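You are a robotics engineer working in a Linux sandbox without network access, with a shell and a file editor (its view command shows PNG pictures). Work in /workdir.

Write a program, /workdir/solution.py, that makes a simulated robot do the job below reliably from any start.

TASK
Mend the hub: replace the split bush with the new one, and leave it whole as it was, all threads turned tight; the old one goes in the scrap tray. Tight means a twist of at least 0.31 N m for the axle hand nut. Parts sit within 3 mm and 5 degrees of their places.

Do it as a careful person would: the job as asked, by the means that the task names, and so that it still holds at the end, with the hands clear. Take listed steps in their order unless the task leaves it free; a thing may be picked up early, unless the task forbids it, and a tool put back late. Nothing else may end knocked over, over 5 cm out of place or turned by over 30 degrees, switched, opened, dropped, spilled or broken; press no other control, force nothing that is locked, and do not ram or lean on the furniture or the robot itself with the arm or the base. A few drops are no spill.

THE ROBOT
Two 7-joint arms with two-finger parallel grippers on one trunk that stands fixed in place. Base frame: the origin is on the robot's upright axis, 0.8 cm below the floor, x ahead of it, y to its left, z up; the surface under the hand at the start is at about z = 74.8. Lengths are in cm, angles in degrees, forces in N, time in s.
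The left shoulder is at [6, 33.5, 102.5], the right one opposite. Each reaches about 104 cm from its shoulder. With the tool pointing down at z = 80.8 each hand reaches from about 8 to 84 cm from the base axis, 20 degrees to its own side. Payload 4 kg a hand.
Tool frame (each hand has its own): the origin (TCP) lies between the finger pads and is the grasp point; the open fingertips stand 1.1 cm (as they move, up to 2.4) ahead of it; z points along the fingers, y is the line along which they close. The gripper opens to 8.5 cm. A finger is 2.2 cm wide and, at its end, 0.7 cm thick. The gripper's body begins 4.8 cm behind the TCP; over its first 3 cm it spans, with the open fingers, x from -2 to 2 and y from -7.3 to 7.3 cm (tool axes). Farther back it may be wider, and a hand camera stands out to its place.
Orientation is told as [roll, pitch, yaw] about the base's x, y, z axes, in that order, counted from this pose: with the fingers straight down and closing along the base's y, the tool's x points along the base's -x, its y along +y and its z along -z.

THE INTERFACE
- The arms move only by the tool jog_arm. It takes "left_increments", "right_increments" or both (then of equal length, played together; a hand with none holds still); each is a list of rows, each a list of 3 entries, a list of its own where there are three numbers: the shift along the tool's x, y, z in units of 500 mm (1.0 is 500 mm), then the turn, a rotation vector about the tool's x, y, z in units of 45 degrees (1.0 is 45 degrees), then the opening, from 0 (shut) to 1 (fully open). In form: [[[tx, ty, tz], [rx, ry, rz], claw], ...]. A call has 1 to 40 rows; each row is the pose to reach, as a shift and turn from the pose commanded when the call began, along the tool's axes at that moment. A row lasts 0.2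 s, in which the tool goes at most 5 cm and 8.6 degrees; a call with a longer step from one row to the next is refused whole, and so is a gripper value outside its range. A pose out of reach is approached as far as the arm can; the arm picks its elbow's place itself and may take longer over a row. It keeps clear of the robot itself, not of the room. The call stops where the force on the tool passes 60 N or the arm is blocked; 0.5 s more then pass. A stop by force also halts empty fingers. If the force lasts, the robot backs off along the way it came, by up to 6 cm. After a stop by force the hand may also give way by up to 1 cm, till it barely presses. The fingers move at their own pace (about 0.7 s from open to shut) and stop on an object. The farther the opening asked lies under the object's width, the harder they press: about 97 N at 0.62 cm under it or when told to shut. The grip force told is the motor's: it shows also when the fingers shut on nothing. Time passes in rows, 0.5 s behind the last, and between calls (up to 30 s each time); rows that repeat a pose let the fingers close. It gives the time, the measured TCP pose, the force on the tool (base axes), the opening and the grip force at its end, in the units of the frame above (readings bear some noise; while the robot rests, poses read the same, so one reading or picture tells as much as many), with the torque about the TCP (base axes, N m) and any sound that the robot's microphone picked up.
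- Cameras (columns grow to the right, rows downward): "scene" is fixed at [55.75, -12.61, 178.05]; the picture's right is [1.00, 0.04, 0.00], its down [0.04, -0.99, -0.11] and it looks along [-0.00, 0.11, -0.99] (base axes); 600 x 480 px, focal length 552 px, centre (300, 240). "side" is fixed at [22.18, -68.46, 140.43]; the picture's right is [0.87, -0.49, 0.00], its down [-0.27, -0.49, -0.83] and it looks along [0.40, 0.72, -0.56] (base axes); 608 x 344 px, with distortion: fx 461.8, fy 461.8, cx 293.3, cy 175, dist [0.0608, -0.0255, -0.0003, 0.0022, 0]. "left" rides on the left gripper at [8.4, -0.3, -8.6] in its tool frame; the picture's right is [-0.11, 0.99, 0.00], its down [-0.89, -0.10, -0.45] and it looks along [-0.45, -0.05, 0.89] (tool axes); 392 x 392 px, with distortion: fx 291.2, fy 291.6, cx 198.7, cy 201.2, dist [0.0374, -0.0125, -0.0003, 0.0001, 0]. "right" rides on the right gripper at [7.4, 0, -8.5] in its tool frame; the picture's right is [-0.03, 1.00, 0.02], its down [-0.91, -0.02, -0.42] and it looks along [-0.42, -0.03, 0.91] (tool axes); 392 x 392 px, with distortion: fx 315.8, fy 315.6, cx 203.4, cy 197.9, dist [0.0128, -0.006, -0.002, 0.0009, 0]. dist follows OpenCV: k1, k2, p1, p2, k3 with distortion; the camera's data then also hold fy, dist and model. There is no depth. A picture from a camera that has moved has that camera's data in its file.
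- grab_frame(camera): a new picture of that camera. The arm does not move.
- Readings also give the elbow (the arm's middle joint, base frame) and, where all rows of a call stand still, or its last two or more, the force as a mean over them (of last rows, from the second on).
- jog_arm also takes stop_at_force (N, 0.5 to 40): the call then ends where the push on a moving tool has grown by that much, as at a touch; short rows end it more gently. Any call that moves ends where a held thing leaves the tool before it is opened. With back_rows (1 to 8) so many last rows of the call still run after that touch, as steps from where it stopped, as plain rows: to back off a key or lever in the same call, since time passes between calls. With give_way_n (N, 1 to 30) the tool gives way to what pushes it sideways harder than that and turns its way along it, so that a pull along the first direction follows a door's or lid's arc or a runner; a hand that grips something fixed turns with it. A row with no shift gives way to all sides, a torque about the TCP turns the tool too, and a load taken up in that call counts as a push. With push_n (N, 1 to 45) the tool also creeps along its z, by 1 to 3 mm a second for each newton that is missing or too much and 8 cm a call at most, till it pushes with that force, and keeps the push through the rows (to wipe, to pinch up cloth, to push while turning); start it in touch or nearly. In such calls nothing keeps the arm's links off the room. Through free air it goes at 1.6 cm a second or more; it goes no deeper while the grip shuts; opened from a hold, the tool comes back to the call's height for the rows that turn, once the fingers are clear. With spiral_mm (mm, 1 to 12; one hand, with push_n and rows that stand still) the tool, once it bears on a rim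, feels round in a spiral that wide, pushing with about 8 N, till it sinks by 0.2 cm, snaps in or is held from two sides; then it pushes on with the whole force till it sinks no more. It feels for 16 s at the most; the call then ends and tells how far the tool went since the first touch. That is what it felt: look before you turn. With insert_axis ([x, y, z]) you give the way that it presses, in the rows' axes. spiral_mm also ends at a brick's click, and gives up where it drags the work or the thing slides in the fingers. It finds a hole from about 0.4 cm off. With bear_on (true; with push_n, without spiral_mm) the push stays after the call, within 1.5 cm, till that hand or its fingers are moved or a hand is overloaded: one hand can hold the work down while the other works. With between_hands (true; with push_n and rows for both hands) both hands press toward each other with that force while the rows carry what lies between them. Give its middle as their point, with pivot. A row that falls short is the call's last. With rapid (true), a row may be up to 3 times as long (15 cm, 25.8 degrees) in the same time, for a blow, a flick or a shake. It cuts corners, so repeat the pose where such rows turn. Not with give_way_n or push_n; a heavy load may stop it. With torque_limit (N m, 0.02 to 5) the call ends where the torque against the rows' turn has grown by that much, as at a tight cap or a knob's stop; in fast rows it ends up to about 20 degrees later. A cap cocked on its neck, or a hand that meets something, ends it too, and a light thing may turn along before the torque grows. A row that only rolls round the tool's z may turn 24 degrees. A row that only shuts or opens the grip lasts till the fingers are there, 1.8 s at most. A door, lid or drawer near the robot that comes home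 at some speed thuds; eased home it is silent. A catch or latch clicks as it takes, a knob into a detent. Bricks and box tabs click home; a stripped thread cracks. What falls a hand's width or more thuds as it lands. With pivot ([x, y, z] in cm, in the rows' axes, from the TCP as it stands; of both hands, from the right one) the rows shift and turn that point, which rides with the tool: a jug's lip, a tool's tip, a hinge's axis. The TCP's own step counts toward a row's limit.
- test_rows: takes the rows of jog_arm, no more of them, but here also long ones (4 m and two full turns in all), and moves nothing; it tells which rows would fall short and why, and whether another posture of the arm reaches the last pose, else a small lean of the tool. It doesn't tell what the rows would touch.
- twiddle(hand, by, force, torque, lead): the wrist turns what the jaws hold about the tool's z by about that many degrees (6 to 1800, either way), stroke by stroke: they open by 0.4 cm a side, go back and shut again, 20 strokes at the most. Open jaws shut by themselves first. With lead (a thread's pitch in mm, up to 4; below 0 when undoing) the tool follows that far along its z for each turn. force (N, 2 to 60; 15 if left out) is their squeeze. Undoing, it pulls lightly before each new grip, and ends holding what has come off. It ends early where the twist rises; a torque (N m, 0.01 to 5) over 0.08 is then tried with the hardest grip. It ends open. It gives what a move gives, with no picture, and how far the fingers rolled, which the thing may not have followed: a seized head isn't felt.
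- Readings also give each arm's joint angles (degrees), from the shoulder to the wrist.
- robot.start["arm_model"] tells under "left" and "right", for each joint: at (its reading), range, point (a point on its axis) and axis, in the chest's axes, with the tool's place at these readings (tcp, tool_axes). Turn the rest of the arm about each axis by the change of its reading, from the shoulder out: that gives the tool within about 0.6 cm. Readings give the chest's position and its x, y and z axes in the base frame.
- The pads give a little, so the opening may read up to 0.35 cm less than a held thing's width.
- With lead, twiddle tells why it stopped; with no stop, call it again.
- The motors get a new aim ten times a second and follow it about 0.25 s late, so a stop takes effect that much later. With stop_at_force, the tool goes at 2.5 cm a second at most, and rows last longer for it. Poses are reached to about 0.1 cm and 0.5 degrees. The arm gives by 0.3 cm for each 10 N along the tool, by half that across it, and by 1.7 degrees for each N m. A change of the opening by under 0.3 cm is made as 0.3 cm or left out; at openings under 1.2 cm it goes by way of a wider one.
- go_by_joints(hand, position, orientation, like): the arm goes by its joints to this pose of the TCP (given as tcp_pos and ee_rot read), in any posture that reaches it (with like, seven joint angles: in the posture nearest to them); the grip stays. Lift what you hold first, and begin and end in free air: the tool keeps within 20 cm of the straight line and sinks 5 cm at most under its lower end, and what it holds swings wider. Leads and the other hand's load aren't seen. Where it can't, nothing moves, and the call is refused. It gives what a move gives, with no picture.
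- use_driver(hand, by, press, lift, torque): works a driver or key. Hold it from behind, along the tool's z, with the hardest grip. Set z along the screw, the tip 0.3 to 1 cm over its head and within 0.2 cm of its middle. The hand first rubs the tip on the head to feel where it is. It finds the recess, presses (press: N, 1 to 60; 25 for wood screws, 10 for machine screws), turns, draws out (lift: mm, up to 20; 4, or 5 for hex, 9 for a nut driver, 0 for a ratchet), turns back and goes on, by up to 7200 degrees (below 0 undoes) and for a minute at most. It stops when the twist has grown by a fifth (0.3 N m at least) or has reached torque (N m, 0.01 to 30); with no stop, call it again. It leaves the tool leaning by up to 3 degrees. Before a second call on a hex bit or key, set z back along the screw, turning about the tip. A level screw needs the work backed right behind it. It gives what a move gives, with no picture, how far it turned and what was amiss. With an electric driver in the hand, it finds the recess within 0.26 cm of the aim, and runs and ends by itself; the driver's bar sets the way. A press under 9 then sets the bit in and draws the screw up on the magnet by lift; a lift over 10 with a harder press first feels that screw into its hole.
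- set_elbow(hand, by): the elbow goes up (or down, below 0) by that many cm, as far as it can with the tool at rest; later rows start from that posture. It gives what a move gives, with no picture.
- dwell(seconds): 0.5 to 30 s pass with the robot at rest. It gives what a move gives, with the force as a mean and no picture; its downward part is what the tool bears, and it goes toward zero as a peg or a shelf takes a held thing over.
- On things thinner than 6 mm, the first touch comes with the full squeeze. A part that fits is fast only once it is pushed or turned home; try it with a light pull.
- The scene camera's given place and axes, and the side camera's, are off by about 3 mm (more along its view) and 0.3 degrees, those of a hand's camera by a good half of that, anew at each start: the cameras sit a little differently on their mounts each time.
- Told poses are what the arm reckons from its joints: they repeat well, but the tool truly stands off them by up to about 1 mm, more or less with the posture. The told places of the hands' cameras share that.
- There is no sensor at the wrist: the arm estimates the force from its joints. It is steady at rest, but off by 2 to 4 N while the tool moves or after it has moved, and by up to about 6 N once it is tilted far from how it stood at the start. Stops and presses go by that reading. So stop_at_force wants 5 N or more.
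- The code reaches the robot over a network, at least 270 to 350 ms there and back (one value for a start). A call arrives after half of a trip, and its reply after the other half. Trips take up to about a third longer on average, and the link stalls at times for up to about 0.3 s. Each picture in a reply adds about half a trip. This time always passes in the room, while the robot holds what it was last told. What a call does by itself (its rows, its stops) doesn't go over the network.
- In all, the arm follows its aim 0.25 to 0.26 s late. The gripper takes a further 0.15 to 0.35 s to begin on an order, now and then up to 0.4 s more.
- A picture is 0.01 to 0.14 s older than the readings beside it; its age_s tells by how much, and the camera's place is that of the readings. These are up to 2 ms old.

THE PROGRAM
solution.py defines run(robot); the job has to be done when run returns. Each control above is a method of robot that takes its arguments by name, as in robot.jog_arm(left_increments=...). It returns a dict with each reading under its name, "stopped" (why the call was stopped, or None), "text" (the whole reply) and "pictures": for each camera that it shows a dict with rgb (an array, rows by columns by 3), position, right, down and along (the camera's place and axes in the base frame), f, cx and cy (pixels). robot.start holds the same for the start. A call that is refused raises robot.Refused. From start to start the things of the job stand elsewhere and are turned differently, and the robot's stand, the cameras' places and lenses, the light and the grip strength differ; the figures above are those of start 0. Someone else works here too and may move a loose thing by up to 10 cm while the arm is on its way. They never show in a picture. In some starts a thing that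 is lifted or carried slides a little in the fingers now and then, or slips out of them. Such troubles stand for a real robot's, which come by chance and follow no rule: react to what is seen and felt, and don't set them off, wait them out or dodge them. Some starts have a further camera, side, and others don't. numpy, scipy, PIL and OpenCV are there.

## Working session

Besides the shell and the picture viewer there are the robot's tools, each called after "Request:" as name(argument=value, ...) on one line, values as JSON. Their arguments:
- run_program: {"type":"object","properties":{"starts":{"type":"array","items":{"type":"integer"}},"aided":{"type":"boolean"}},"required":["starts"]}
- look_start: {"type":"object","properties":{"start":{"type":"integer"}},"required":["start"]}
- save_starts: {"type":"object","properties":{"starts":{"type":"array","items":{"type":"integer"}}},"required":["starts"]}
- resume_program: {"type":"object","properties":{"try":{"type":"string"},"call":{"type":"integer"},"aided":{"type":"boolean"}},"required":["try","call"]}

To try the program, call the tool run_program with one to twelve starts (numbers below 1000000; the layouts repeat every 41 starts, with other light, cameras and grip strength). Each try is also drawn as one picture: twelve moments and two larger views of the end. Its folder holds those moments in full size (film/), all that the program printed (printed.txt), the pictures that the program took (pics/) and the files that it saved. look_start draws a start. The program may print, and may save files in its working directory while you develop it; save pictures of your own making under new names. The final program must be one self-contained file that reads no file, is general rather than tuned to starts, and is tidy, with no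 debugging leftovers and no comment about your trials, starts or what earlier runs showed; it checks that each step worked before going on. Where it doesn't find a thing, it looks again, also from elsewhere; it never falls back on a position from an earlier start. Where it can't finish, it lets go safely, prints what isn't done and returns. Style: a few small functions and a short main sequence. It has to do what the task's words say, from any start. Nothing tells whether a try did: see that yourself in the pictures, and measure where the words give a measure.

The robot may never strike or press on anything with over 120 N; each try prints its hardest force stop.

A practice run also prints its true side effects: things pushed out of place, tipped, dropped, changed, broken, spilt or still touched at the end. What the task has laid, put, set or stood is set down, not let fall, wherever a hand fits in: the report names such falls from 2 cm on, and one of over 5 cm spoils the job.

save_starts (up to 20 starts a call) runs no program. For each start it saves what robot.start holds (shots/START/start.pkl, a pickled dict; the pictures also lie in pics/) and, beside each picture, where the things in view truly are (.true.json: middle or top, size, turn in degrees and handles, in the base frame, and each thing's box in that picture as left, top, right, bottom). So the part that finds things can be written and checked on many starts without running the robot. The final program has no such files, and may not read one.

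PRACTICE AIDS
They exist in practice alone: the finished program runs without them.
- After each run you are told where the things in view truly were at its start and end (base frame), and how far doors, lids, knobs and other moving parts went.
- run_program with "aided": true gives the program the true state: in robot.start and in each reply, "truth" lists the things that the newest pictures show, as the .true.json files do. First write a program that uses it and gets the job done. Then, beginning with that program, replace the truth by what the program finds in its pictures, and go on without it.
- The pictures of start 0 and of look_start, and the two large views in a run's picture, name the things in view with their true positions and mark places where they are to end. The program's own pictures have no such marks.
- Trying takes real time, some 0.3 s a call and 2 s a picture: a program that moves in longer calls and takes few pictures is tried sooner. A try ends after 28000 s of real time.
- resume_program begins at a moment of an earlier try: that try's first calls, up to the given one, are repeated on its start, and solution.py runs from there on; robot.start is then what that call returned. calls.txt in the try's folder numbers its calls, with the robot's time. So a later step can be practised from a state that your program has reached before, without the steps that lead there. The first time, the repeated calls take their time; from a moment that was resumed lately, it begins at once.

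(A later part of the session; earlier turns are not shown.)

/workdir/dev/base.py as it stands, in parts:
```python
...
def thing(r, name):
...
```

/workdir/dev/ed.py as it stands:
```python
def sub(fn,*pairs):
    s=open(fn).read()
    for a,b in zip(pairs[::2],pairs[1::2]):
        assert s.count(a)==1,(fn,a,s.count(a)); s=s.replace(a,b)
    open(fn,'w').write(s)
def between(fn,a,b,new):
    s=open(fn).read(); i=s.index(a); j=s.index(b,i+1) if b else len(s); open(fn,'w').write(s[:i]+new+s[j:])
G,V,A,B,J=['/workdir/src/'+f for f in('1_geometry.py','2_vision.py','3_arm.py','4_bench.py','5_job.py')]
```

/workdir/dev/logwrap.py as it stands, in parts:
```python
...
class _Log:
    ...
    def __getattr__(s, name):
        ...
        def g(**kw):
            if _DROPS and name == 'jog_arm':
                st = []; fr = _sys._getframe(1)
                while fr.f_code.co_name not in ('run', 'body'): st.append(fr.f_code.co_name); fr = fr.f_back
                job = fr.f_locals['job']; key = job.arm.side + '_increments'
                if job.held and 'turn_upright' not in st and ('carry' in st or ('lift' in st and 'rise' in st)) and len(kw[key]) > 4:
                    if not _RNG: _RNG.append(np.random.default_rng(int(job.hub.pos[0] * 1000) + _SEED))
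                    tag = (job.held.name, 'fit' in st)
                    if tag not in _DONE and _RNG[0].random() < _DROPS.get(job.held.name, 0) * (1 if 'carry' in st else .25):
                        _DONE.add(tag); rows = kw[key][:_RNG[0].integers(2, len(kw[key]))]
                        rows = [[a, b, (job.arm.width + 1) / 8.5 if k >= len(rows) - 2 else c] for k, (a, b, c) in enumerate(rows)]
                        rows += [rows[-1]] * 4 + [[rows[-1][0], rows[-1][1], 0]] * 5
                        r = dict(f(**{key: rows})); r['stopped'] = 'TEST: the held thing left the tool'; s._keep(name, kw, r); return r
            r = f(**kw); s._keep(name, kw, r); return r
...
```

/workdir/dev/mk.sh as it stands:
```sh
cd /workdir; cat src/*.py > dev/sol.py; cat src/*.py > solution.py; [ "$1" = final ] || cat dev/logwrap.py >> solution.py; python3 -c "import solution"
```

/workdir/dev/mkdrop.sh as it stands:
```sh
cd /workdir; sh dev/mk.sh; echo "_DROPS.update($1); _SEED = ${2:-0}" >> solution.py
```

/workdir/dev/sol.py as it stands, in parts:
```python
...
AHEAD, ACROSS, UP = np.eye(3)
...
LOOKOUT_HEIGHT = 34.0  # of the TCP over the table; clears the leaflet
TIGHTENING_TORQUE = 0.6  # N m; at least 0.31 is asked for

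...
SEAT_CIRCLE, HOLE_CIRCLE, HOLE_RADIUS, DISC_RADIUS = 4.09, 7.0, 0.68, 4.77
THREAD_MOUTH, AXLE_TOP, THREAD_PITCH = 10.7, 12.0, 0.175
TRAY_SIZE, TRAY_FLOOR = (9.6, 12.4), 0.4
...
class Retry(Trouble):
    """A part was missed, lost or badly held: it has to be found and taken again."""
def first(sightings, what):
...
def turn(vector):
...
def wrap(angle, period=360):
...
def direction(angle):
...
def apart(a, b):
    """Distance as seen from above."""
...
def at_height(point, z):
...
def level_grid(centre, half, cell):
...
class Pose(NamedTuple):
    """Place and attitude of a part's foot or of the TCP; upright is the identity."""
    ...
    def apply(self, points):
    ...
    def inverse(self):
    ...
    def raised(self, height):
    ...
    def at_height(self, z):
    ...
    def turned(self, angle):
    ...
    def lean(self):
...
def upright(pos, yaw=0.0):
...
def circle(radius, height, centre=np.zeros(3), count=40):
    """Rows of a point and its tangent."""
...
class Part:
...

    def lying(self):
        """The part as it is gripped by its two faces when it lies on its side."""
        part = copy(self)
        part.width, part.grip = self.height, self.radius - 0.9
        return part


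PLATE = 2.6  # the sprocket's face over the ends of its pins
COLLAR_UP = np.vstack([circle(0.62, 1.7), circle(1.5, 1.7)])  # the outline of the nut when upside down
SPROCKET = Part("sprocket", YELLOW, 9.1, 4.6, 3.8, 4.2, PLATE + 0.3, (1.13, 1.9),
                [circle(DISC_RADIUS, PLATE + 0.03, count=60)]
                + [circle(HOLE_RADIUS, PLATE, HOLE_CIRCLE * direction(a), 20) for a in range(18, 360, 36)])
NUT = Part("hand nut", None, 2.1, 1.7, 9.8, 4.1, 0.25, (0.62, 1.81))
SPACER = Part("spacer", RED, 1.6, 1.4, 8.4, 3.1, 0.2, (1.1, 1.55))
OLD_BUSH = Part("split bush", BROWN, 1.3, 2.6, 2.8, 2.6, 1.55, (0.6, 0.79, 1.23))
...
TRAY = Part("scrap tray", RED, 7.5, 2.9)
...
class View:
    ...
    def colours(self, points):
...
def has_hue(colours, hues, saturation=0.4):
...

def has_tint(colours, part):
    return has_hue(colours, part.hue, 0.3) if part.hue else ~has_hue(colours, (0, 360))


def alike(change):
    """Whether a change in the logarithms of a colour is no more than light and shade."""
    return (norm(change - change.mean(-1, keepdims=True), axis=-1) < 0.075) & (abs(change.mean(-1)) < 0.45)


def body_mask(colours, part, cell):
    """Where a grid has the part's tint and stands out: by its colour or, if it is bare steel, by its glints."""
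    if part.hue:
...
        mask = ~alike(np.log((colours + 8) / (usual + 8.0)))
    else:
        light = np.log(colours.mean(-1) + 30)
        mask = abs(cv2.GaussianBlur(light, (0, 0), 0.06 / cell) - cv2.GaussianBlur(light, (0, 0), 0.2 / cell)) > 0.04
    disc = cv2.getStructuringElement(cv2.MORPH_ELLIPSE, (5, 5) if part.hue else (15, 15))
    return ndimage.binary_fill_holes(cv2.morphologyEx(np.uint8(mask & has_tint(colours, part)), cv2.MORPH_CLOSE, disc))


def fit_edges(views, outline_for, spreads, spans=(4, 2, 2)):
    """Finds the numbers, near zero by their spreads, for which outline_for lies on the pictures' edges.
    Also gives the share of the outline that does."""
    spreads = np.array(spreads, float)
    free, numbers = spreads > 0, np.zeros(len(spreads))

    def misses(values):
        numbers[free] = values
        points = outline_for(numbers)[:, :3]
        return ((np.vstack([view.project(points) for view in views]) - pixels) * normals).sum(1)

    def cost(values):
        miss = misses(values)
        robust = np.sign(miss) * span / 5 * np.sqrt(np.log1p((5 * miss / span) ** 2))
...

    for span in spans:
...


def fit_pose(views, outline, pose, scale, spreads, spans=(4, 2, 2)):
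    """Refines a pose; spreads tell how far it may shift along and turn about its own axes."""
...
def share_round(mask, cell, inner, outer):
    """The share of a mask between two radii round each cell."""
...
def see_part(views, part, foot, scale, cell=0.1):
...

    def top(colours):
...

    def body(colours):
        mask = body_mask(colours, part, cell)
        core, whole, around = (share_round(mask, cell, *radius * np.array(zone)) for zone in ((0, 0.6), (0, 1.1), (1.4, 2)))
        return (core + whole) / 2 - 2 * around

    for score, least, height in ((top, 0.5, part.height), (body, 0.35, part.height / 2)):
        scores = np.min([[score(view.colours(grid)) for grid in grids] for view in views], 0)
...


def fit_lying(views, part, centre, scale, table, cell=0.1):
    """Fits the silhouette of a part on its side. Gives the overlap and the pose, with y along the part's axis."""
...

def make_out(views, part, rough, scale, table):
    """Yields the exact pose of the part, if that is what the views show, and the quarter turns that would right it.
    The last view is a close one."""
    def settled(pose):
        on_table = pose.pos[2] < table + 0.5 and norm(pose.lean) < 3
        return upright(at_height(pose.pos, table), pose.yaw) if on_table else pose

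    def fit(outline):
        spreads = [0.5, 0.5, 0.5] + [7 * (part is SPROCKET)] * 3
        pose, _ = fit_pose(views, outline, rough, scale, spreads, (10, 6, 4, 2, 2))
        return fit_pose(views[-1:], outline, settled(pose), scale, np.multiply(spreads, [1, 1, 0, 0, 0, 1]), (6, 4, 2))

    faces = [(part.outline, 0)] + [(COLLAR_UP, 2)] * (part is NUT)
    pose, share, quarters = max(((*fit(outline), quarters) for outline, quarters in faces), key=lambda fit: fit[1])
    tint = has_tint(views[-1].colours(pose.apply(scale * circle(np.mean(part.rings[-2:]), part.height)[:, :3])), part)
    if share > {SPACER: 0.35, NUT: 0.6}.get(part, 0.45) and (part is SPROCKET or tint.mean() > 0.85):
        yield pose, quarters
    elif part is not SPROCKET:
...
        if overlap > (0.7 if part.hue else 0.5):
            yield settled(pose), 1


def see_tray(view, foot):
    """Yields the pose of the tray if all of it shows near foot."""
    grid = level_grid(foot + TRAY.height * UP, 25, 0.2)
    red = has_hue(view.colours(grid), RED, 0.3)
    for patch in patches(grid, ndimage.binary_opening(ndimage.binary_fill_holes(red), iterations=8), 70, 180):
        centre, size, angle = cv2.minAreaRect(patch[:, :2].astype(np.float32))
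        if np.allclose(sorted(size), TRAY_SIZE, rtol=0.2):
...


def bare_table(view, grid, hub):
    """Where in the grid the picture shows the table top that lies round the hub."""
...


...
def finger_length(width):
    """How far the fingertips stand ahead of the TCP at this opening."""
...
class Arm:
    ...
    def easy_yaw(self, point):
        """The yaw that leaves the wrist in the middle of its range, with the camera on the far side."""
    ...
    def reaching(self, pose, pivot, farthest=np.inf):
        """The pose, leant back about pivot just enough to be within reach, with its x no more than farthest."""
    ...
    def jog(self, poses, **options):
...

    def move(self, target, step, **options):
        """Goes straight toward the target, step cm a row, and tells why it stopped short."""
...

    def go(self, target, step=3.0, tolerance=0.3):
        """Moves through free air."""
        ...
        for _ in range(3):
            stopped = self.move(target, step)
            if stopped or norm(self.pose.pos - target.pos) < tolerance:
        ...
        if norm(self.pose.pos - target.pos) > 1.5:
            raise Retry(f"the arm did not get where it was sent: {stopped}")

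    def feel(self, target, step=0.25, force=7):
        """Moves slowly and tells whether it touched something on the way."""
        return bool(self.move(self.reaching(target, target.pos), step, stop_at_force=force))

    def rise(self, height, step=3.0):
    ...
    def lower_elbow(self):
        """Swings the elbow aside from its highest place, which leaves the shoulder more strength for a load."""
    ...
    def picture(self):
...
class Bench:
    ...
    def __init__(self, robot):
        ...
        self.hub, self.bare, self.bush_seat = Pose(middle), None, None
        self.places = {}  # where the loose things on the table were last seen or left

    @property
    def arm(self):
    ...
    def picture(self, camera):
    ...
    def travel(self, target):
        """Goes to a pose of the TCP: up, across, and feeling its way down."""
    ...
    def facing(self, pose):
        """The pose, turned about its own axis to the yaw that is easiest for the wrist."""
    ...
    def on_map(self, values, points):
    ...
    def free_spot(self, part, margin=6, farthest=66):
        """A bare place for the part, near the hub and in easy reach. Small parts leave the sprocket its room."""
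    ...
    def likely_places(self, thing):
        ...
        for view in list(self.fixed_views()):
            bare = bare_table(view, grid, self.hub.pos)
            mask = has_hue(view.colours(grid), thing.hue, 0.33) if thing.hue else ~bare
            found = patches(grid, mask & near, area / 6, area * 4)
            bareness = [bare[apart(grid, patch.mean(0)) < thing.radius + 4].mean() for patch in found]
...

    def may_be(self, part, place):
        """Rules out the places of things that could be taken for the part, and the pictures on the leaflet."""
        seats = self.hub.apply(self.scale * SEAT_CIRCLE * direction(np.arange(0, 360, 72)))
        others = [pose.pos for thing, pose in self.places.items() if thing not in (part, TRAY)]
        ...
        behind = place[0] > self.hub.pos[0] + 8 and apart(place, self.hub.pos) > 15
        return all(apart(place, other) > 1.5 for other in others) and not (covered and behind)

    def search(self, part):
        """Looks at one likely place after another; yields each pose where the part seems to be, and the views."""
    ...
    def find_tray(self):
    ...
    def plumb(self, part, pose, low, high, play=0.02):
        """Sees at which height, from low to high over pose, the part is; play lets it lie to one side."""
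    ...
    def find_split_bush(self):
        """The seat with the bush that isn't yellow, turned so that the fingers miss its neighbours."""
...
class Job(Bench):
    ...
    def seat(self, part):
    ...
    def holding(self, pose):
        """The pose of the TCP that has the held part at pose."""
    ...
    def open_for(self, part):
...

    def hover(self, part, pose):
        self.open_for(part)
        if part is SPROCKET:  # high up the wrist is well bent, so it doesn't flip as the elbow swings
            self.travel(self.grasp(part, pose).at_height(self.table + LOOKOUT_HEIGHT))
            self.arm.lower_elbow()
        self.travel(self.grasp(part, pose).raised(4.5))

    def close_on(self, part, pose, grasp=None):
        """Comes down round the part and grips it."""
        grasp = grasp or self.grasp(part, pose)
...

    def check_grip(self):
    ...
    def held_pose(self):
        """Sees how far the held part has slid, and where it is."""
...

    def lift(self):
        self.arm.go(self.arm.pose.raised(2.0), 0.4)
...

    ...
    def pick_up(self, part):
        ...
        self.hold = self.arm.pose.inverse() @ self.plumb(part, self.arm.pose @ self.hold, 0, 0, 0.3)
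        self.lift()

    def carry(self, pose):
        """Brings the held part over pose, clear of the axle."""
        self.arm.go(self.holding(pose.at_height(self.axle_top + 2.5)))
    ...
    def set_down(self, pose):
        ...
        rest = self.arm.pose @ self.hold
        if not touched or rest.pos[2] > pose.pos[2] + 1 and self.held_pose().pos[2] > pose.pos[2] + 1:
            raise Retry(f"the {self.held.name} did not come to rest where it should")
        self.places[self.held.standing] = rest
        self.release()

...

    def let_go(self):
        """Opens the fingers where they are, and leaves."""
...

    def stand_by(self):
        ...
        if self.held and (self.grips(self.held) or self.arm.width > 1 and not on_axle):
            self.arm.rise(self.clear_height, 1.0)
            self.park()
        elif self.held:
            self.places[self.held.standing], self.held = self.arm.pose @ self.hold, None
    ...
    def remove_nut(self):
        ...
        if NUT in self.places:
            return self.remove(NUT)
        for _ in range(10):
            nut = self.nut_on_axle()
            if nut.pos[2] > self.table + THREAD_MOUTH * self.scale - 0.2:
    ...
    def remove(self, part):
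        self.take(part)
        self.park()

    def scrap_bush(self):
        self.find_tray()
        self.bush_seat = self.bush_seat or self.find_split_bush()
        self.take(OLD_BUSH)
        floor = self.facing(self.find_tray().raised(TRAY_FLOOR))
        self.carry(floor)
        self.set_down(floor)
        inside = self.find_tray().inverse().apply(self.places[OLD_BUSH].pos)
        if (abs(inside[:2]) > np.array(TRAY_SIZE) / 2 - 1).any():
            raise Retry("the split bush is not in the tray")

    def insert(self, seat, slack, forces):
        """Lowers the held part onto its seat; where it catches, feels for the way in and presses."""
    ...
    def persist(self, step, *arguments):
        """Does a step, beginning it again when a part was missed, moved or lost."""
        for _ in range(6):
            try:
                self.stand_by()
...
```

```bash
cd /workdir && cat > /tmp/e.py <<'E'
import sys; sys.path.insert(0,'dev')
from ed import *
sub(G,'''    def lying(self):
        """The part as it is gripped by its two faces when it lies on its side."""
        part = copy(self)
        part.width, part.grip = self.height, self.radius - 0.9
''','''    def lying(self, by_faces):
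        """The part as it is gripped, by its two faces or by its rim, when it lies on its side."""
        part = copy(self)
        part.width, part.grip = self.height if by_faces else self.width, self.radius - 0.9
''',
"TIGHTENING_TORQUE =","CLEARANCE = 1.6  # under a carried part\nTIGHTENING_TORQUE =")
between(V,"def has_tint(","def alike(",'''def has_tint(colours, part):
    if part is OLD_BUSH:
        return has_hue(colours, part.hue, 0.15) & (np.ptp(colours, axis=-1) < 80)
    return has_hue(colours, part.hue, 0.3) if part.hue else ~has_hue(colours, (0, 360))


''')
between(V,"def body_mask(","def fit_edges(",'''def stands_out(colours, cell):
    usual = cv2.medianBlur(np.uint8(np.nan_to_num(colours)), 2 * round(5 / cell) + 1)
    return ~alike(np.nan_to_num(np.log((colours + 8) / (usual + 8.0))))


def glints(colours, cell):
    fine, coarse = (cv2.GaussianBlur(np.log(colours.mean(-1) + 30), (0, 0), size / cell) for size in (0.06, 0.2))
    return abs(fine - coarse) > 0.04


def body_mask(colours, part, cell):
    """Where a grid of colours shows something small that is tinted like the part."""
    shows, gap = (stands_out, 5) if part.hue else (glints, 15)
    mask = np.uint8(shows(colours, cell) & has_tint(colours, part))
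    return ndimage.binary_fill_holes(
        cv2.morphologyEx(mask, cv2.MORPH_CLOSE, cv2.getStructuringElement(cv2.MORPH_ELLIPSE, (gap, gap))))


''')
sub(V,"(body, 0.35,","(body, 0.5,","(0.7 if part.hue else 0.5)","(0.7 if part.hue else 0.57)",
"""        core, whole, around = (share_round(mask, cell, *radius * np.array(zone)) for zone in ((0, 0.6), (0, 1.1), (1.4, 2)))
""","""        core, whole, around = (share_round(mask, cell, inner * radius, outer * radius)
                               for inner, outer in ((0, 0.6), (0, 1.1), (1.4, 2)))
""",
"def bare_table(",'''def tray_is_filled(tray, view):
    grid = level_grid(TRAY.height / 2 * UP, 6, 0.1)
    inside = (abs(grid[..., :2]) < np.array(TRAY_SIZE) / 2 - 1).all(-1)
    redness = np.log(view.colours(tray.apply(grid))[inside] + 8) @ [1, -1, 0]
    return np.mean(redness < 0.65 * np.median(redness)) > 0.02


def bare_table(''')
between(A,"    def move(","    def go(",'''    def way_to(self, target, step):
        """The poses along the straight way, step cm apart."""
        easy = self.easy_yaw(target.pos)
        shift, tilt = target.pos - self.pose.pos, target.lean - self.pose.lean
        twist = easy + wrap(target.yaw - easy) - self.yaw  # never past the ends of the wrist's range
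        twist = wrap(twist) if abs(wrap(twist)) < 10 else twist
        count = int(max(norm(shift) / step, (abs(twist) + norm(tilt)) / 7)) + 1
        return [Pose(self.pose.pos + k * shift, turn(self.pose.lean + k * tilt)).turned(self.yaw + k * twist)
                for k in np.minimum(np.arange(1, count + 2) / count, 1)]

    def follow(self, way, **options):
        """Goes through the poses, and tells why it stopped short."""
        for row in range(0, len(way), 40):
            if stopped := self.jog(way[row:row + 40], **options):
                return stopped
        return ""

''')
sub(A,"self.move(target, step)","self.follow(self.way_to(target, step))",
"self.move(self.reaching(target, target.pos), step, stop_at_force=force)","self.follow(self.way_to(self.reaching(target, target.pos), step), stop_at_force=force)",
'f"the arm did not get where it was sent: {stopped}"','"the arm did not get where it was sent"')
sub(B,"""were last seen or left
""","""were last seen or left
        self.tried = []  # where the hand has gone for a part since it last got one
""",
"""            mask = has_hue(view.colours(grid), thing.hue, 0.33) if thing.hue else ~bare
""","""            mask = has_tint(colours, thing) & (stands_out(colours, 0.5) | (thing in (SPROCKET, TRAY)))
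""","            bare = bare_table(view, grid, self.hub.pos)","            colours, bare = view.colours(grid), bare_table(view, grid, self.hub.pos)",
"""        return all(apart(place, other) > 1.5 for other in others) and not (covered and behind)
""","""        in_vain = sum(apart(place, pose.pos) < 1.5 for pose in self.tried) > 3
        return all(norm(place - other) > 1.5 for other in others) and not (covered and behind or in_vain)
""")
between(J,"    def hover(","    def close_on(",'''    def hover(self, part, pose):
        self.tried.append(pose)
        self.open_for(part)
        if part is SPROCKET:  # high up the wrist is well bent, so it doesn't flip as the elbow swings
            self.travel(self.grasp(part, pose).at_height(self.table + LOOKOUT_HEIGHT))
            self.arm.lower_elbow()
        self.travel(self.grasp(part, pose).raised(4.5))

''')
between(J,"    def lift(","    def let_go(",'''    def skimming(self, tcp):
        """The lowest height for this pose of the TCP at which part and fingers clear all that may lie under them."""
        foot, scale = (tcp @ self.hold).pos, self.scale
        bodies = [(foot, self.held.radius * scale)]
        bodies += [(tcp.apply(side * (self.arm.width / 2 + 1.5) * ACROSS), 1.8) for side in (-1, 1)]
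        things = [(self.hub.pos, scale, AXLE_TOP), (self.hub.pos, SPROCKET.radius * scale, SPROCKET.seat + PLATE)]
        things += [(pose.pos, thing.radius, thing.height) for thing, pose in self.places.items()
                   if thing is not self.held.standing]
        tops = [top * scale for centre, radius, top in things
                if any(apart(centre, body) < radius + size + 0.7 for body, size in bodies)]
        return self.table + max([TRAY.height] + tops) + CLEARANCE + tcp.pos[2] - foot[2]

    def lift(self):
        self.tried.clear()
        self.arm.go(self.arm.pose.raised(2.0), 0.4)
        self.arm.rise(self.skimming(self.arm.pose), 1.0)
        self.check_grip()

    def carry(self, pose):
        """Brings the held part over pose, slowly and low, so that it would not fall far."""
        start, goal = self.arm.pose, self.holding(pose)
        goal = self.holding(pose.raised(self.skimming(goal) - goal.pos[2]))
        way = self.arm.way_to(goal, 1.0)
        floors, rows = [start.pos[2]] + [self.skimming(tcp) for tcp in way], np.arange(len(way) + 1)
        heights = (floors - 1.5 * abs(rows - rows[:, None])).max(1)
        climb = [start.at_height(height) for height in np.arange(start.pos[2], heights[0], 1.5)]
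        if self.arm.follow(climb + [tcp.at_height(height) for tcp, height in zip(way, heights[1:])]):
            raise Retry("something is in the hand's way")
        self.arm.go(goal, 1.0)
        self.check_grip()

    def roomiest(self, part, pose, step):
        """The pose of a small part, turned by steps to where fingers and camera have most room."""
        room, probes = self.room(part), np.array([[0, 3, 0], [0, -3, 0], [0, 5, 0], [0, -5, 0], [-9, 0, 0]])

        def ease(pose):
            points, twist = pose.apply(probes), wrap(pose.yaw - self.arm.easy_yaw(pose.pos))
            gaps = min(*self.on_map(room, points[:4]), 2.5) + min(*apart(points, self.hub.pos), 5)
            tries = sum(apart(pose.pos, old.pos) < 1.5 and abs(wrap(pose.yaw - old.yaw, 180)) < 35 for old in self.tried)
            return gaps - 1.5 * tries - (twist / 150) ** 2 - 10 * (abs(twist) > 151)

        return max((pose.turned(angle) for angle in range(0, 360, step)), key=ease)

    def close_looks(self, part):
        """Makes sure of each sighting of the part from close by."""
        for rough, views in self.search(part):
            self.places[part] = rough
            if part is not SPROCKET:
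                far_off = norm(self.arm.reaching(rough.raised(9), rough.pos).lean) > 1
                rough = self.facing(rough) if far_off else self.roomiest(part, self.facing(rough), 15)
            self.hover(part, rough)
            for pose, quarters in make_out(views + [self.arm.picture()], part, rough, self.scale, self.table):
                if part is SPROCKET or self.may_be(part, pose.pos):
                    yield pose, quarters

    def pick_up(self, part):
        pose, quarters = first(self.close_looks(part), f"the {part.name}")
        if quarters:
            self.turn_upright(part, pose, quarters)
            raise Retry(f"the {part.name} had fallen over")
        self.close_on(part, pose)
        self.hold = self.arm.pose.inverse() @ self.plumb(part, self.arm.pose @ self.hold, 0, 0, 0.3)
        self.lift()

    def release(self):
        self.open_for(self.held)
        self.held = None
        self.arm.go(self.arm.pose.raised(5), 1.5)

    def set_down(self, pose):
        """Carries the held part to pose, lowers it till it stands there, and lets go."""
        self.carry(pose)
        touched = self.arm.feel(self.holding(pose.raised(-1.5)))
        self.check_grip()
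        rest = self.arm.pose @ self.hold
        if not touched or rest.pos[2] > pose.pos[2] + 1 and self.held_pose().pos[2] > pose.pos[2] + 1:
            raise Retry(f"the {self.held.name} did not come to rest where it should")
        self.places[self.held.standing] = rest
        self.release()

    def park(self, spot):
        """Sets the held part down at the spot, with the hand turned as the spot is."""
        self.set_down(spot.turned(self.hold.yaw))

    def turn_upright(self, part, pose, quarters):
        """Takes a fallen part to a roomy spot and rights it. For each quarter turn the hand grips it from low
        on one side and swings over to the other."""
        outward = -90 * np.sign(self.arm.shoulder[1])
        spot = self.free_spot(part, 14, 58).turned(outward) @ Pose(-4 * AHEAD)
        fallen, by_faces = part, False
        if quarters == 1:
            self.tried.pop()
            axis, pose = pose.yaw, self.roomiest(part, pose, 90)
            by_faces = abs(wrap(pose.yaw - axis, 180)) < 45
            fallen = part.lying(by_faces)
            self.hover(fallen, pose)
        self.close_on(fallen, pose)
        self.lift()
        self.park(spot.turned(-outward * by_faces))
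        halves = self.scale * np.array([[part.radius, part.height / 2], [part.height / 2, part.radius]])
        for length, height in halves[-quarters:]:
            tips = Pose(1.2 * UP - min(length - 0.8, 0.95) * AHEAD, turn(60 * ACROSS))
            grasp = spot @ tips @ Pose(finger_length(part.width * self.scale) * UP)
            self.open_for(part)
            self.travel(grasp.raised(4.5))
            self.close_on(part, spot @ Pose(height * UP - length * AHEAD, turn(90 * ACROSS)), grasp)
            self.lift()
            self.set_down(spot)

''')
sub(J,"""            self.arm.rise(self.clear_height, 1.0)
            self.park()
""","""            self.lift()
            self.park(self.free_spot(self.held.standing))
""",
"""            return self.remove(NUT)
""","""            return self.remove(NUT)
        spot = self.free_spot(NUT)
""","""        self.lift()
        self.park()

    def take""","""        self.lift()
        self.park(spot)

    def take""","""        self.take(part)
        self.park()
""","""        spot = self.free_spot(part)
        self.take(part)
        self.park(spot)
""","""        self.held_pose()
        self.arm.go(self.holding(seat.at_height(self.axle_top + 0.5)))
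""","""        self.arm.go(self.holding(seat.at_height(self.held_pose().pos[2])))
""","range(6):\n            try:","range(8):\n            try:")
between(J,"    def scrap_bush(","    def insert(",'''    def scrap_bush(self):
        self.bush_seat = self.bush_seat or self.find_split_bush()
        if tray_is_filled(self.find_tray(), self.arm.picture()) and OLD_BUSH in self.places:
            return
        self.take(OLD_BUSH)
        self.park(self.facing(self.places[TRAY].raised(TRAY_FLOOR)))
        if not tray_is_filled(self.find_tray(), self.arm.picture()):
            raise Retry("the split bush is not in the tray")

''')
E
python3 /tmp/e.py && sh dev/mk.sh && python3 dev/e14.py 022_start15:nut:15,17,22 021_start15:nut:47,49,53 2>&1| cut -c1-200; python3 dev/slides.py 019 | tail -14 | cut -c1-220
```

```text
022_start15:nut:15,17,22 ([48.8, 4.9, 76.3], 64.0, 90)
  peaks []
  peaks [([48.9, 4.8, 75.2], 0.67)]
  t 4.8
   [48.9  4.8 74.4] lying 0.75 [48.87  4.91 74.24] 64 -> [(array([48.86,  4.92, 74.22]), 1)]
021_start15:nut:47,49,53 ([45.8, 20.4, 76.3], -127.0, 90)
  peaks [([45.8, 19.8, 77.9], 0.42)]
  peaks [([45.6, 20.3, 75.8], 0.67)]
  t 4.5
   [45.6 20.3 75. ] lying 0.73 [45.89 20.4  74.24] 53 -> [(array([45.89, 20.39, 74.22]), 1)]
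019_start14 155 split bush set_do dt=15 d=0,-0,0.3 tilt 0
019_start15 92 DROP spacer in carry h=17 dhub=23 dt=10 ->[([43.2, -6.8, 75.2], 6)]; 306 DROP hand nut in carry h=18 dhub=11 dt=9 ->[([52.7, -20.7, 75.3], 177)]
019_start17 201 new bush carry dt=9 d=0.1,0,0.3 tilt 0; 297 hand nut carry dt=9 d=0.1,0,0.5 tilt 0
019_start18 71 hand nut carry dt=12 d=-0,0.1,0.6 tilt 0; 93 spacer carry dt=9 d=0,-0,0.3 tilt 0
019_start19 204 DROP new bush in carry h=20 dhub=9 dt=8 ->[([66.3, -9.5, 78.5], 0)]
019_start20 69 hand nut carry dt=11 d=0,-0.2,-0 tilt 0; 187 new bush fit dt=23 d=-0.1,-0,0.2 tilt 0
019_start21 82 spacer carry dt=9 d=-0,-0,0.4 tilt 0; 143 split bush travel dt=13 d=0,-0,0.3 tilt 10; 172 new bush rise dt=6 d=0,-0,-0.4 tilt 0; 182 new bush fit dt=26 d=-0.1,-0.1,0.5 tilt 0; 235 DROP spacer in rise h=15 
019_start22 236 spacer carry dt=9 d=-0,-0.1,0.3 tilt 0
019_start4 132 sprocket carry dt=10 d=-0,0.1,-0.2 tilt 2
```

```bash
cd /workdir && sh dev/mkdrop.sh "{'hand nut':.5,'spacer':.5,'new bush':1,'split bush':.6,'sprocket':.35}" 1 && tail -1 solution.py
```

```text
_DROPS.update({'hand nut':.5,'spacer':.5,'new bush':1,'split bush':.6,'sprocket':.35}); _SEED = 1
```

Request:
run_program(starts=[25,26,27,30,32,33,34,35], aided=true)

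```text
start 25: the program ran to its end; ended at 1530 s after 525 calls; force stops 0; side effects: none; picture: runs/024_start25/film.png
truly, at the start (base frame, cm): bush middle [51.6, 0.0, 76.3], turned 132.0 degrees; pinned sprocket middle [62.7, -6.2, 81.3], turned -83.0 degrees; axle spacer middle [62.7, -6.1, 84.5], turned -83.0 degrees; axle hand nut middle [62.7, -6.1, 86.1], turned -83.0 degrees; cush scrap top [55.3, 18.3, 75.3], turned 52.0 degrees; scrap tray middle [55.3, 18.3, 76.4], turned 52.0 degrees
truly, at the end (base frame, cm): bush middle [54.9, 8.1, 76.2], turned -71.0 degrees; pinned sprocket middle [62.7, -6.2, 81.3], turned -83.0 degrees; axle spacer middle [62.7, -6.1, 84.5], turned -80.0 degrees; axle hand nut middle [58.9, -7.4, 83.0], turned -61.0 degrees; split bush middle [55.3, 18.5, 76.7], turned 7.0 degrees; cush scrap top [55.3, 18.3, 75.3], turned 52.0 degrees
@ 62 slip. @ 103 slip. @ 208 slip. @ 327 slip. @ 383 fingers missed the hand nut. @ 523 Stopped: the hand nut is nowhere to be seen. Not done: fit the hand nut, tighten the hand nut. cpu 149 calls 526 presses [178, 239, 271]

start 26: the program ran to its end; ended at 602 s after 155 calls; force stops 0; side effects: none; picture: runs/024_start26/film.png
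truly, at the start (base frame, cm): bush middle [55.8, -21.8, 76.1], turned 141.0 degrees; pinned sprocket middle [65.1, -11.8, 80.7], turned -102.0 degrees; axle spacer middle [65.1, -11.7, 83.6], turned -102.0 degrees; axle hand nut middle [65.1, -11.7, 85.3], turned 142.0 degrees; cush scrap top [71.8, 18.9, 75.2], turned -84.0 degrees; scrap tray middle [71.8, 18.9, 76.2], turned -84.0 degrees
truly, at the end (base frame, cm): bush middle [55.8, -21.8, 76.1], turned 141.0 degrees; pinned sprocket middle [65.1, -11.8, 80.7], turned -102.0 degrees; axle spacer middle [65.1, -11.6, 83.6], turned -91.0 degrees; axle hand nut middle [46.2, -20.1, 75.7], turned 152.0 degrees; cush scrap top [71.8, 18.9, 75.2], turned -84.0 degrees
@ 77 slip. @ 153 Stopped: the spacer is nowhere to be seen. Not done: take off the spacer, take off the sprocket, scrap the split bush, fit the new bush, fit the sprocket, fit the spacer, fit the hand nut, tighten the hand nut. cpu 54 calls 156 presses []

start 27: the program ran to its end; ended at 1712 s after 523 calls; force stops 0; side effects: none; picture: runs/024_start27/film.png
truly, at the start (base frame, cm): bush middle [52.5, -7.3, 75.8], turned -156.0 degrees; pinned sprocket middle [59.5, -19.9, 80.9], turned -94.0 degrees; axle spacer middle [59.5, -19.8, 84.0], turned -94.0 degrees; axle hand nut middle [59.5, -19.8, 85.6], turned -94.0 degrees; cush scrap top [63.0, 8.4, 74.8], turned -89.0 degrees
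truly, at the end (base frame, cm): bush middle [62.7, -22.6, 78.8], turned -122.0 degrees; pinned sprocket middle [59.5, -19.9, 80.9], turned -94.0 degrees; axle spacer middle [59.5, -19.8, 84.0], turned -94.0 degrees; axle hand nut middle [59.5, -19.8, 85.6], turned 53.0 degrees; split bush middle [63.0, 8.5, 76.2], turned -177.0 degrees; cush scrap top [63.0, 8.4, 74.8], turned -89.0 degrees
@ 75 slip. @ 200 slip. @ 255 slip. @ 275 sprocket has to be gripped afresh. @ 364 slip. @ 415 hand nut had fallen over. @ 463 hand nut had fallen over. The hub is mended. cpu 49 calls 524 presses [169, 230]

start 30: the program ran to its end; ended at 1311 s after 431 calls; force stops 0; side effects: none; picture: runs/024_start30/film.png
truly, at the start (base frame, cm): bush middle [60.5, 7.7, 75.7], turned 150.0 degrees; pinned sprocket middle [60.6, -4.6, 80.3], turned -91.0 degrees; axle spacer middle [60.6, -4.5, 83.2], turned -91.0 degrees; axle hand nut middle [60.6, -4.5, 84.7], turned -91.0 degrees; cush scrap top [56.7, 19.1, 74.8], turned 0.0 degrees; scrap tray middle [56.7, 19.1, 75.8], turned 0.0 degrees
truly, at the end (base frame, cm): bush middle [56.6, -4.5, 78.4], turned -91.0 degrees; bush middle [59.3, -8.3, 78.4], turned -91.0 degrees; bush middle [63.8, -6.9, 78.4], turned -91.0 degrees; bush middle [59.5, -0.7, 78.4], turned -170.0 degrees; bush middle [31.1, -15.6, 75.6], turned 155.0 degrees; pinned sprocket middle [60.6, -4.7, 80.3], turned -91.0 degrees; axle spacer middle [60.6, -4.6, 83.2], turned 129.0 degrees; axle hand nut middle [60.6, -4.5, 84.7], turned -144.0 degrees; split bush middle [56.6, 19.0, 76.0], turned 9.0 degrees; cush scrap top [56.7, 19.1, 74.8], turned 0.0 degrees
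@ 73 slip. @ 98 slip. @ 198 slip. @ 252 slip. @ 272 sprocket has to be gripped afresh. @ 276 slip. @ 333 slip. The hub is mended. cpu 39 calls 432 presses [167, 228, 308]

start 32: the program ran to its end; ended at 1744 s after 587 calls; force stops 0; side effects: none; picture: runs/024_start32/film.png
truly, at the start (base frame, cm): bush middle [51.1, 28.1, 74.9], turned -90.0 degrees; pinned sprocket middle [65.2, 14.9, 79.4], turned -76.0 degrees; axle spacer middle [65.2, 15.0, 82.3], turned -76.0 degrees; axle hand nut middle [65.2, 15.0, 84.1], turned -61.0 degrees; cush scrap top [56.1, 43.4, 74.0], turned -79.0 degrees; scrap tray middle [56.1, 43.4, 75.1], turned -79.0 degrees
truly, at the end (base frame, cm): 
@ 133 slip. @ 208 slip. @ 255 new bush had fallen over. @ 339 slip. @ 392 slip. @ 477 hand nut had fallen over. @ 525 hand nut had fallen over. The hub is mended. cpu 88 calls 588 presses [130, 283]

start 33: the program ran to its end; ended at 1280 s after 391 calls; force stops 0; side effects: none; picture: runs/024_start33/film.png
truly, at the start (base frame, cm): bush middle [77.9, -29.0, 74.5], turned -124.0 degrees; pinned sprocket middle [69.2, -14.7, 79.4], turned -95.0 degrees; axle spacer middle [69.2, -14.6, 82.4], turned -95.0 degrees; axle hand nut middle [69.2, -14.6, 84.1], turned 10.0 degrees; cush scrap top [76.7, 0.5, 73.5], turned 6.0 degrees
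truly, at the end (base frame, cm): bush middle [65.0, -14.4, 77.3], turned -95.0 degrees; bush middle [67.6, -18.5, 77.3], turned -95.0 degrees; bush middle [68.2, -10.5, 77.3], turned -125.0 degrees; bush middle [72.7, -12.3, 77.3], turned -94.0 degrees; bush middle [79.2, -27.6, 74.4], turned -66.0 degrees; pinned sprocket middle [69.2, -14.7, 79.4], turned -93.0 degrees; axle spacer middle [69.1, -14.6, 82.4], turned -127.0 degrees; axle hand nut middle [69.2, -14.6, 84.0], turned 19.0 degrees; split bush middle [80.0, -2.9, 74.8], turned -57.0 degrees; cush scrap top [76.8, 0.5, 73.5], turned 7.0 degrees
@ 141 slip. @ 170 slip. @ 256 slip. @ 297 spacer had fallen over. The hub is mended. cpu 29 calls 392 presses [139, 202]

start 34: the program ran to its end; ended at 497 s after 130 calls; force stops 0; side effects: none; picture: runs/024_start34/film.png
truly, at the start (base frame, cm): bush middle [54.5, -14.1, 74.7], turned 120.0 degrees; pinned sprocket middle [66.8, -5.7, 79.4], turned -94.0 degrees; axle spacer middle [66.8, -5.6, 82.3], turned -94.0 degrees; axle hand nut middle [66.8, -5.6, 83.8], turned 52.0 degrees; cush scrap top [69.9, 23.3, 73.8], turned -104.0 degrees; scrap tray middle [69.9, 23.3, 74.9], turned -104.0 degrees
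truly, at the end (base frame, cm): bush middle [62.9, -5.4, 77.4], turned -94.0 degrees; bush middle [54.5, -14.1, 74.7], turned 120.0 degrees; bush middle [69.9, -8.1, 77.4], turned -94.0 degrees; bush middle [70.2, -3.5, 77.4], turned -94.0 degrees; bush middle [65.9, -1.8, 77.4], turned -94.0 degrees; pinned sprocket middle [63.8, -27.5, 75.7], turned -112.0 degrees; axle spacer middle [52.9, 6.1, 74.1], turned -78.0 degrees; axle hand nut middle [49.3, -4.0, 74.3], turned 40.0 degrees; split bush middle [65.4, -9.2, 77.4], turned -94.0 degrees; cush scrap top [69.9, 23.3, 73.8], turned -104.0 degrees
Stopped: the rows must be a list of 1 to 40 entries. Not done: scrap the split bush, fit the new bush, fit the sprocket, fit the spacer, fit the hand nut, tighten the hand nut. cpu 2 calls 130 presses [124]

start 35: the program ran to its end; ended at 1690 s after 514 calls; force stops 0; side effects: none; picture: runs/024_start35/film.png
truly, at the start (base frame, cm): bush middle [51.7, -3.9, 74.8], turned 16.0 degrees; pinned sprocket middle [63.6, -8.7, 79.7], turned -98.0 degrees; axle spacer middle [63.6, -8.6, 82.8], turned -98.0 degrees; axle hand nut middle [63.6, -8.6, 84.4], turned -98.0 degrees; cush scrap top [68.1, 18.6, 73.8], turned -113.0 degrees; scrap tray middle [68.1, 18.6, 74.9], turned -113.0 degrees
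truly, at the end (base frame, cm): bush middle [66.2, 4.2, 74.7], turned 130.0 degrees; bush middle [61.8, -12.4, 77.7], turned -99.0 degrees; bush middle [66.6, -11.5, 77.7], turned -98.0 degrees; bush middle [59.5, -8.0, 77.7], turned -108.0 degrees; bush middle [62.9, -4.4, 77.7], turned -98.0 degrees; pinned sprocket middle [63.6, -8.7, 79.7], turned -98.0 degrees; axle spacer middle [63.6, -8.6, 82.8], turned 115.0 degrees; axle hand nut middle [63.6, -8.6, 84.4], turned 56.0 degrees; split bush middle [68.2, 18.7, 75.2], turned -101.0 degrees; cush scrap top [68.1, 18.6, 73.8], turned -113.0 degrees
@ 74 slip. @ 169 slip. @ 214 split bush had fallen over. @ 266 slip. @ 321 slip. @ 341 sprocket has to be gripped afresh. @ 345 slip. @ 397 slip. @ 450 slip. The hub is mended. cpu 49 calls 515 presses [167, 297]
```

```bash
cd /workdir && python3 dev/drops.py 024 | cut -c10-
```

```text
25 62 hand nut TEST carry dt13 at r14.9 z7.7 -> r26.6 z0.8 tilt0 moved13
25 103 spacer TEST carry dt9 at r8.9 z10.7 -> r8.9 z7.4 tilt0 moved0
25 208 new bush TEST carry dt10 at r6.4 z12.3 -> r16.1 z1.2 tilt90 moved10
25 327 hand nut TEST carry dt11 at r3.7 z16.5 -> r4.0 z8.0 tilt31 moved0
26 77 spacer TEST go dt6 at r0.0 z15.1 -> r0.1 z8.7 tilt0 moved0
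27 75 hand nut TEST carry dt13 at r13.3 z10.6 -> r21.8 z0.8 tilt0 moved10
27 200 new bush TEST carry dt9 at r11.8 z12.3 -> r12.2 z1.3 tilt0 moved0
27 255 sprocket TEST carry dt11 at r11.7 z18.1 -> r13.2 z3.4 tilt18 moved2
27 364 hand nut TEST carry dt10 at r10.4 z10.8 -> r18.3 z2.1 tilt90 moved23
30 73 spacer TEST carry dt11 at r14.9 z8.6 -> r17.3 z0.7 tilt180 moved4
30 98 spacer nat feel dt14 at r23.6 z5.0 -> None
30 198 new bush TEST carry dt12 at r4.6 z14.0 -> r31.4 z1.2 tilt90 moved32
30 252 sprocket TEST carry dt10 at r12.3 z15.4 -> r11.7 z3.2 tilt19 moved2
30 276 sprocket TEST carry dt14 at r20.7 z9.5 -> r20.3 z2.2 tilt0 moved0
30 333 spacer TEST carry dt10 at r8.7 z10.4 -> r24.7 z0.7 tilt0 moved16
32 133 split bush TEST carry dt8 at r10.1 z11.6 -> r22.7 z1.2 tilt180 moved18
32 208 new bush TEST carry dt8 at r15.5 z8.3 -> None
32 339 spacer TEST carry dt8 at r13.2 z10.2 -> None
32 392 hand nut TEST carry dt10 at r10.9 z10.1 -> None
33 141 split bush TEST carry dt8 at r13.5 z11.9 -> r15.9 z1.6 tilt90 moved6
33 170 new bush TEST carry dt10 at r3.6 z16.1 -> r16.5 z1.2 tilt90 moved13
33 256 spacer TEST carry dt11 at r1.8 z16.3 -> r3.6 z7.8 tilt90 moved2
35 74 hand nut TEST carry dt10 at r5.1 z13.3 -> r4.5 z7.4 tilt7 moved3
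35 169 split bush TEST carry dt11 at r22.9 z8.4 -> r22.3 z4.1 tilt90 moved3
35 266 new bush TEST carry dt10 at r5.1 z12.1 -> r13.1 z1.2 tilt90 moved14
35 321 sprocket TEST carry dt12 at r5.8 z19.4 -> r11.7 z3.5 tilt21 moved6
35 345 sprocket TEST carry dt17 at r25.7 z9.6 -> r23.6 z2.3 tilt0 moved2
35 397 spacer TEST carry dt10 at r8.0 z13.5 -> r17.0 z0.7 tilt180 moved9
35 450 hand nut TEST carry dt8 at r16.5 z6.9 -> r15.8 z0.8 tilt0 moved1
```

```bash
cd /workdir && sed -i 's/rows = kw\[key\]\[:_RNG\[0\].integers(2, len(kw\[key\]))\]/rows = kw[key][:_RNG[0].integers(2, min(31, len(kw[key])))]/' dev/logwrap.py; python3 dev/lg.py 024_start26 77 92 | grep PIC | cut -c1-90;  python3 dev/lg.py 024_start25 327 383 | grep 'PIC ri' | cut -c1-90 | tr '\n' ';' | sed 's/_up>close_looks>search>look_at PIC ri//g'; python3 dev/e14.py 024_start26:spacer:84,86 024_start25:nut:334,336 | cut -c1-200
```

```text
83 remove>free_spot>room PIC sc
84 emove>free_spot>free_spot>room PIC sc
86 _up>close_looks>search>look_at PIC ri
88 _up>close_looks>search>look_at PIC ri
89 k_up>close_looks>roomiest>room PIC sc
334 ;336 ;341 fit>pick_up>close_looks PIC ri 58.68,-7.46,81.91 ln 0,0 sh 0.36;346 fit>pick_up>close_looks PIC ri 62.4,-6.14,80.71 ln 0,0 sh 0.45;352 ;354 ;357 fit>pick_up>close_looks PIC ri 78.19,3.36,81.6 ln 0,0 sh 0.25;360 ;362 ;364 ;366 ;368 ;370 ;374 fit>pick_up>close_looks PIC ri 58.64,-7.43,81.88 ln 0,0 sh 0.35;Traceback (most recent call last):
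  File "/workdir/dev/e14.py", line 15, in <module>
    vs=[View(L[i][2]['pictures'][J['side']],J['mount']) for i in ii]
             ~~~~~~~~~~~~~~~~~~~^^^^^^^^^^^
KeyError: 'right'
```

View /workdir/pics/m.png

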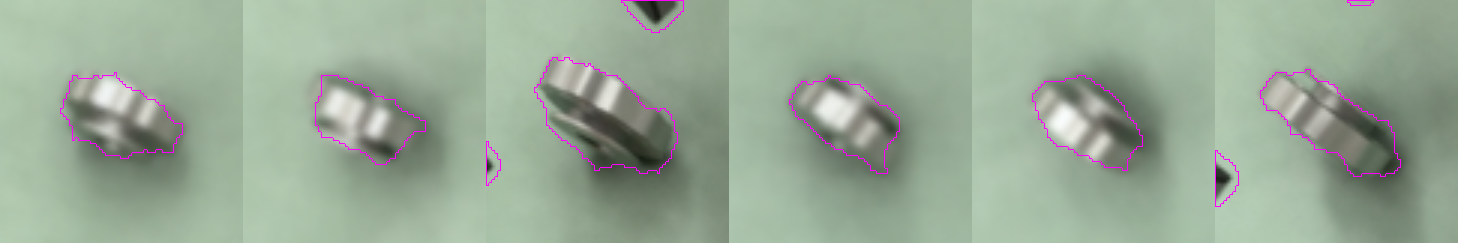

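```bash
cd /workdir && python3 dev/lg.py 024_start26 89 100 | grep PIC | cut -c1-90; python3 dev/e14.py 024_start26:spacer:86,88,93 024_start25:nut:334,336,341 | cut -c1-200; python3 dev/show.py 3 1 024_start26:93 024_start25:341,346
```

```text
89 k_up>close_looks>roomiest>room PIC sc
93 emove>take>pick_up>close_looks PIC ri 64.79,-11.79,82.54 ln 0,0 sh 0.41
94 k_up>close_looks>roomiest>room PIC sc
98 emove>take>pick_up>close_looks PIC ri 65.12,-11.72,83.13 ln 0,0 sh 0.75
024_start26:spacer:86,88,93 ([65.1, -11.6, 83.6], -91.0, 0)
  peaks [([65.1, -11.7, 84.6], 0.93)]
  peaks [([65.1, -11.7, 84.3], 0.96)]
  t 5.3
   [ 65.1 -11.7  83.2] lying 0.6 [ 65.26 -11.66  82.67] 110 -> []
   [ 65.1 -11.7  83.6] lying 0.6 [ 65.27 -11.66  82.74] 108 -> []
024_start25:nut:334,336,341 ([58.9, -7.4, 83.0], -61.0, 31)
  peaks [([58.5, -7.5, 83.5], 0.77), ([62.3, -6.2, 82.3], 0.5), ([61.8, -10.2, 81.4], 0.4)]
  peaks []
  t 4.9
   [58.5 -7.5 81.7] lying 0.49 [60.36 -6.86 84.68] 30 -> []
```

View /workdir/pics/m.png

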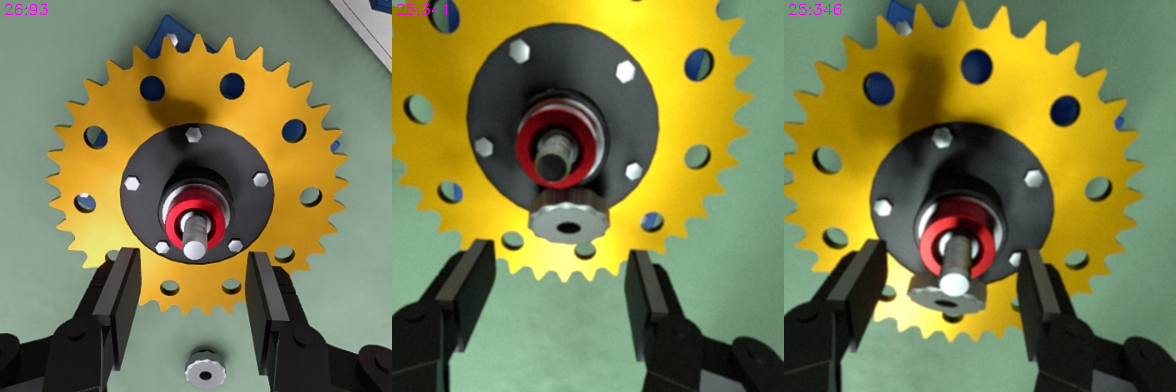

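```bash
cd /workdir && cat > /tmp/e.py <<'E'
import sys; sys.path.insert(0,'dev')
from ed import *
between(V,"def make_out(","def see_tray(",'''def make_out(views, part, rough, scale, table):
    """Yields the exact pose of the part, if that is what the views show, and the quarter turns that would right it.
    It is taken to be level if it can be, else leaning, else on its side. The last view is a close one."""
    def settled(pose):
        on_table = pose.pos[2] < table + 0.5 and norm(pose.lean) < 3
        return upright(at_height(pose.pos, table), pose.yaw) if on_table else pose

    def fit(lean, outline, quarters):
        top = Pose(scale * part.height * UP)
        spreads = np.array([0.5] * 3 + [7 * (part is SPROCKET or lean.any())] * 2 + [7 * (part is SPROCKET)])
        pose = rough @ Pose(top.pos, turn(lean)) @ top.inverse()
        pose, _ = fit_pose(views, outline, pose, scale, spreads, (10, 6, 4, 2, 2))
        pose, share = fit_pose(views[-1:], outline, settled(pose), scale, spreads * [1, 1, 0, 0, 0, 1], (6, 4, 2))
        face = pose.apply(scale * circle(np.mean(part.rings[-2:]), part.height)[:, :3])
        tinted = part is SPROCKET or np.mean([has_tint(view.colours(face), part) for view in views]) > 0.8
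        return share * tinted, pose, quarters

    faces = [(part.outline, 0)] + [(COLLAR_UP, 2)] * (part is NUT)
    for leans, least in (([0 * UP], {SPACER: 0.35, NUT: 0.6}.get(part, 0.45)), (25 * direction(45 * np.arange(8)), 0.6)):
        share, pose, quarters = max((fit(lean, *face) for lean in leans for face in faces), key=lambda fit: fit[0])
        if share > least:
            yield pose, quarters
            return
    overlap, pose = fit_lying(views, part, rough.pos + scale * part.height / 2 * UP, scale, table)
    if part is not SPROCKET and overlap > (0.7 if part.hue else 0.62):
        yield settled(pose), 1


''')
sub(B,"seats = self.hub.apply(self.scale * SEAT_CIRCLE * direction(np.arange(0, 360, 72)))","seats = self.hub.apply(self.scale * (SEAT_CIRCLE * direction(np.arange(0, 360, 72)) + part.seat * UP))")
E
python3 /tmp/e.py && sh dev/mk.sh && python3 dev/e14.py 024_start26:spacer:86,88,93 024_start26:spacer:86,88,98 024_start25:nut:334,336,341 024_start25:nut:334,336,346 022_start15:nut:15,17,22 020_start15:nut:89,91,95 | grep -v '  t ' | cut -c1-200
```

```text
024_start26:spacer:86,88,93 ([65.1, -11.6, 83.6], -91.0, 0)
  peaks [([65.1, -11.7, 84.6], 0.93)]
  peaks [([65.1, -11.7, 84.3], 0.96)]
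   [ 65.1 -11.7  83.2] lying 0.6 [ 65.26 -11.66  82.67] 110 -> [(array([ 65.1 , -11.73,  83.18]), 0)]
   [ 65.1 -11.7  83.6] lying 0.6 [ 65.27 -11.66  82.74] 108 -> [(array([ 65.1 , -11.73,  83.19]), 0)]
024_start26:spacer:86,88,98 ([65.1, -11.6, 83.6], -91.0, 0)
  peaks [([65.1, -11.7, 84.6], 0.93)]
  peaks [([65.1, -11.7, 84.3], 0.96)]
   [ 65.1 -11.7  83.2] lying 0.61 [ 65.1  -11.57  82.61] 180 -> [(array([ 65.12, -11.74,  83.13]), 0)]
   [ 65.1 -11.7  83.6] lying 0.61 [ 65.09 -11.58  82.5 ] 2 -> [(array([ 65.12, -11.74,  83.13]), 0)]
024_start25:nut:334,336,341 ([58.9, -7.4, 83.0], -61.0, 31)
  peaks [([58.5, -7.5, 83.5], 0.77), ([62.3, -6.2, 82.3], 0.5), ([61.8, -10.2, 81.4], 0.4)]
  peaks []
   [58.5 -7.5 81.7] lying 0.49 [60.36 -6.86 84.68] 30 -> []
024_start25:nut:334,336,346 ([58.9, -7.4, 83.0], -61.0, 31)
  peaks [([58.5, -7.5, 83.5], 0.77), ([62.3, -6.2, 82.3], 0.5), ([61.8, -10.2, 81.4], 0.4)]
  peaks []
   [58.5 -7.5 81.7] lying 0.44 [60.94 -6.24 82.16] 110 -> []
022_start15:nut:15,17,22 ([48.8, 4.9, 76.3], 64.0, 90)
  peaks []
  peaks [([48.9, 4.8, 75.2], 0.67)]
   [48.9  4.8 74.4] lying 0.75 [48.87  4.91 74.24] 64 -> [(array([48.86,  4.92, 74.22]), 1)]
020_start15:nut:89,91,95 ([48.8, 4.9, 76.3], 64.0, 90)
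  peaks []
  peaks [([48.4, 4.8, 75.8], 0.7), ([60.1, -4.3, 75.5], 0.6), ([53.0, -5.9, 76.1], 0.49)]
   [48.4  4.8 75. ] lying 0.49 [48.54  4.7  74.25] 79 -> []
   [60.1 -4.3 74.7] lying 0.46 [59.61 -4.52 74.57] -160 -> []
```

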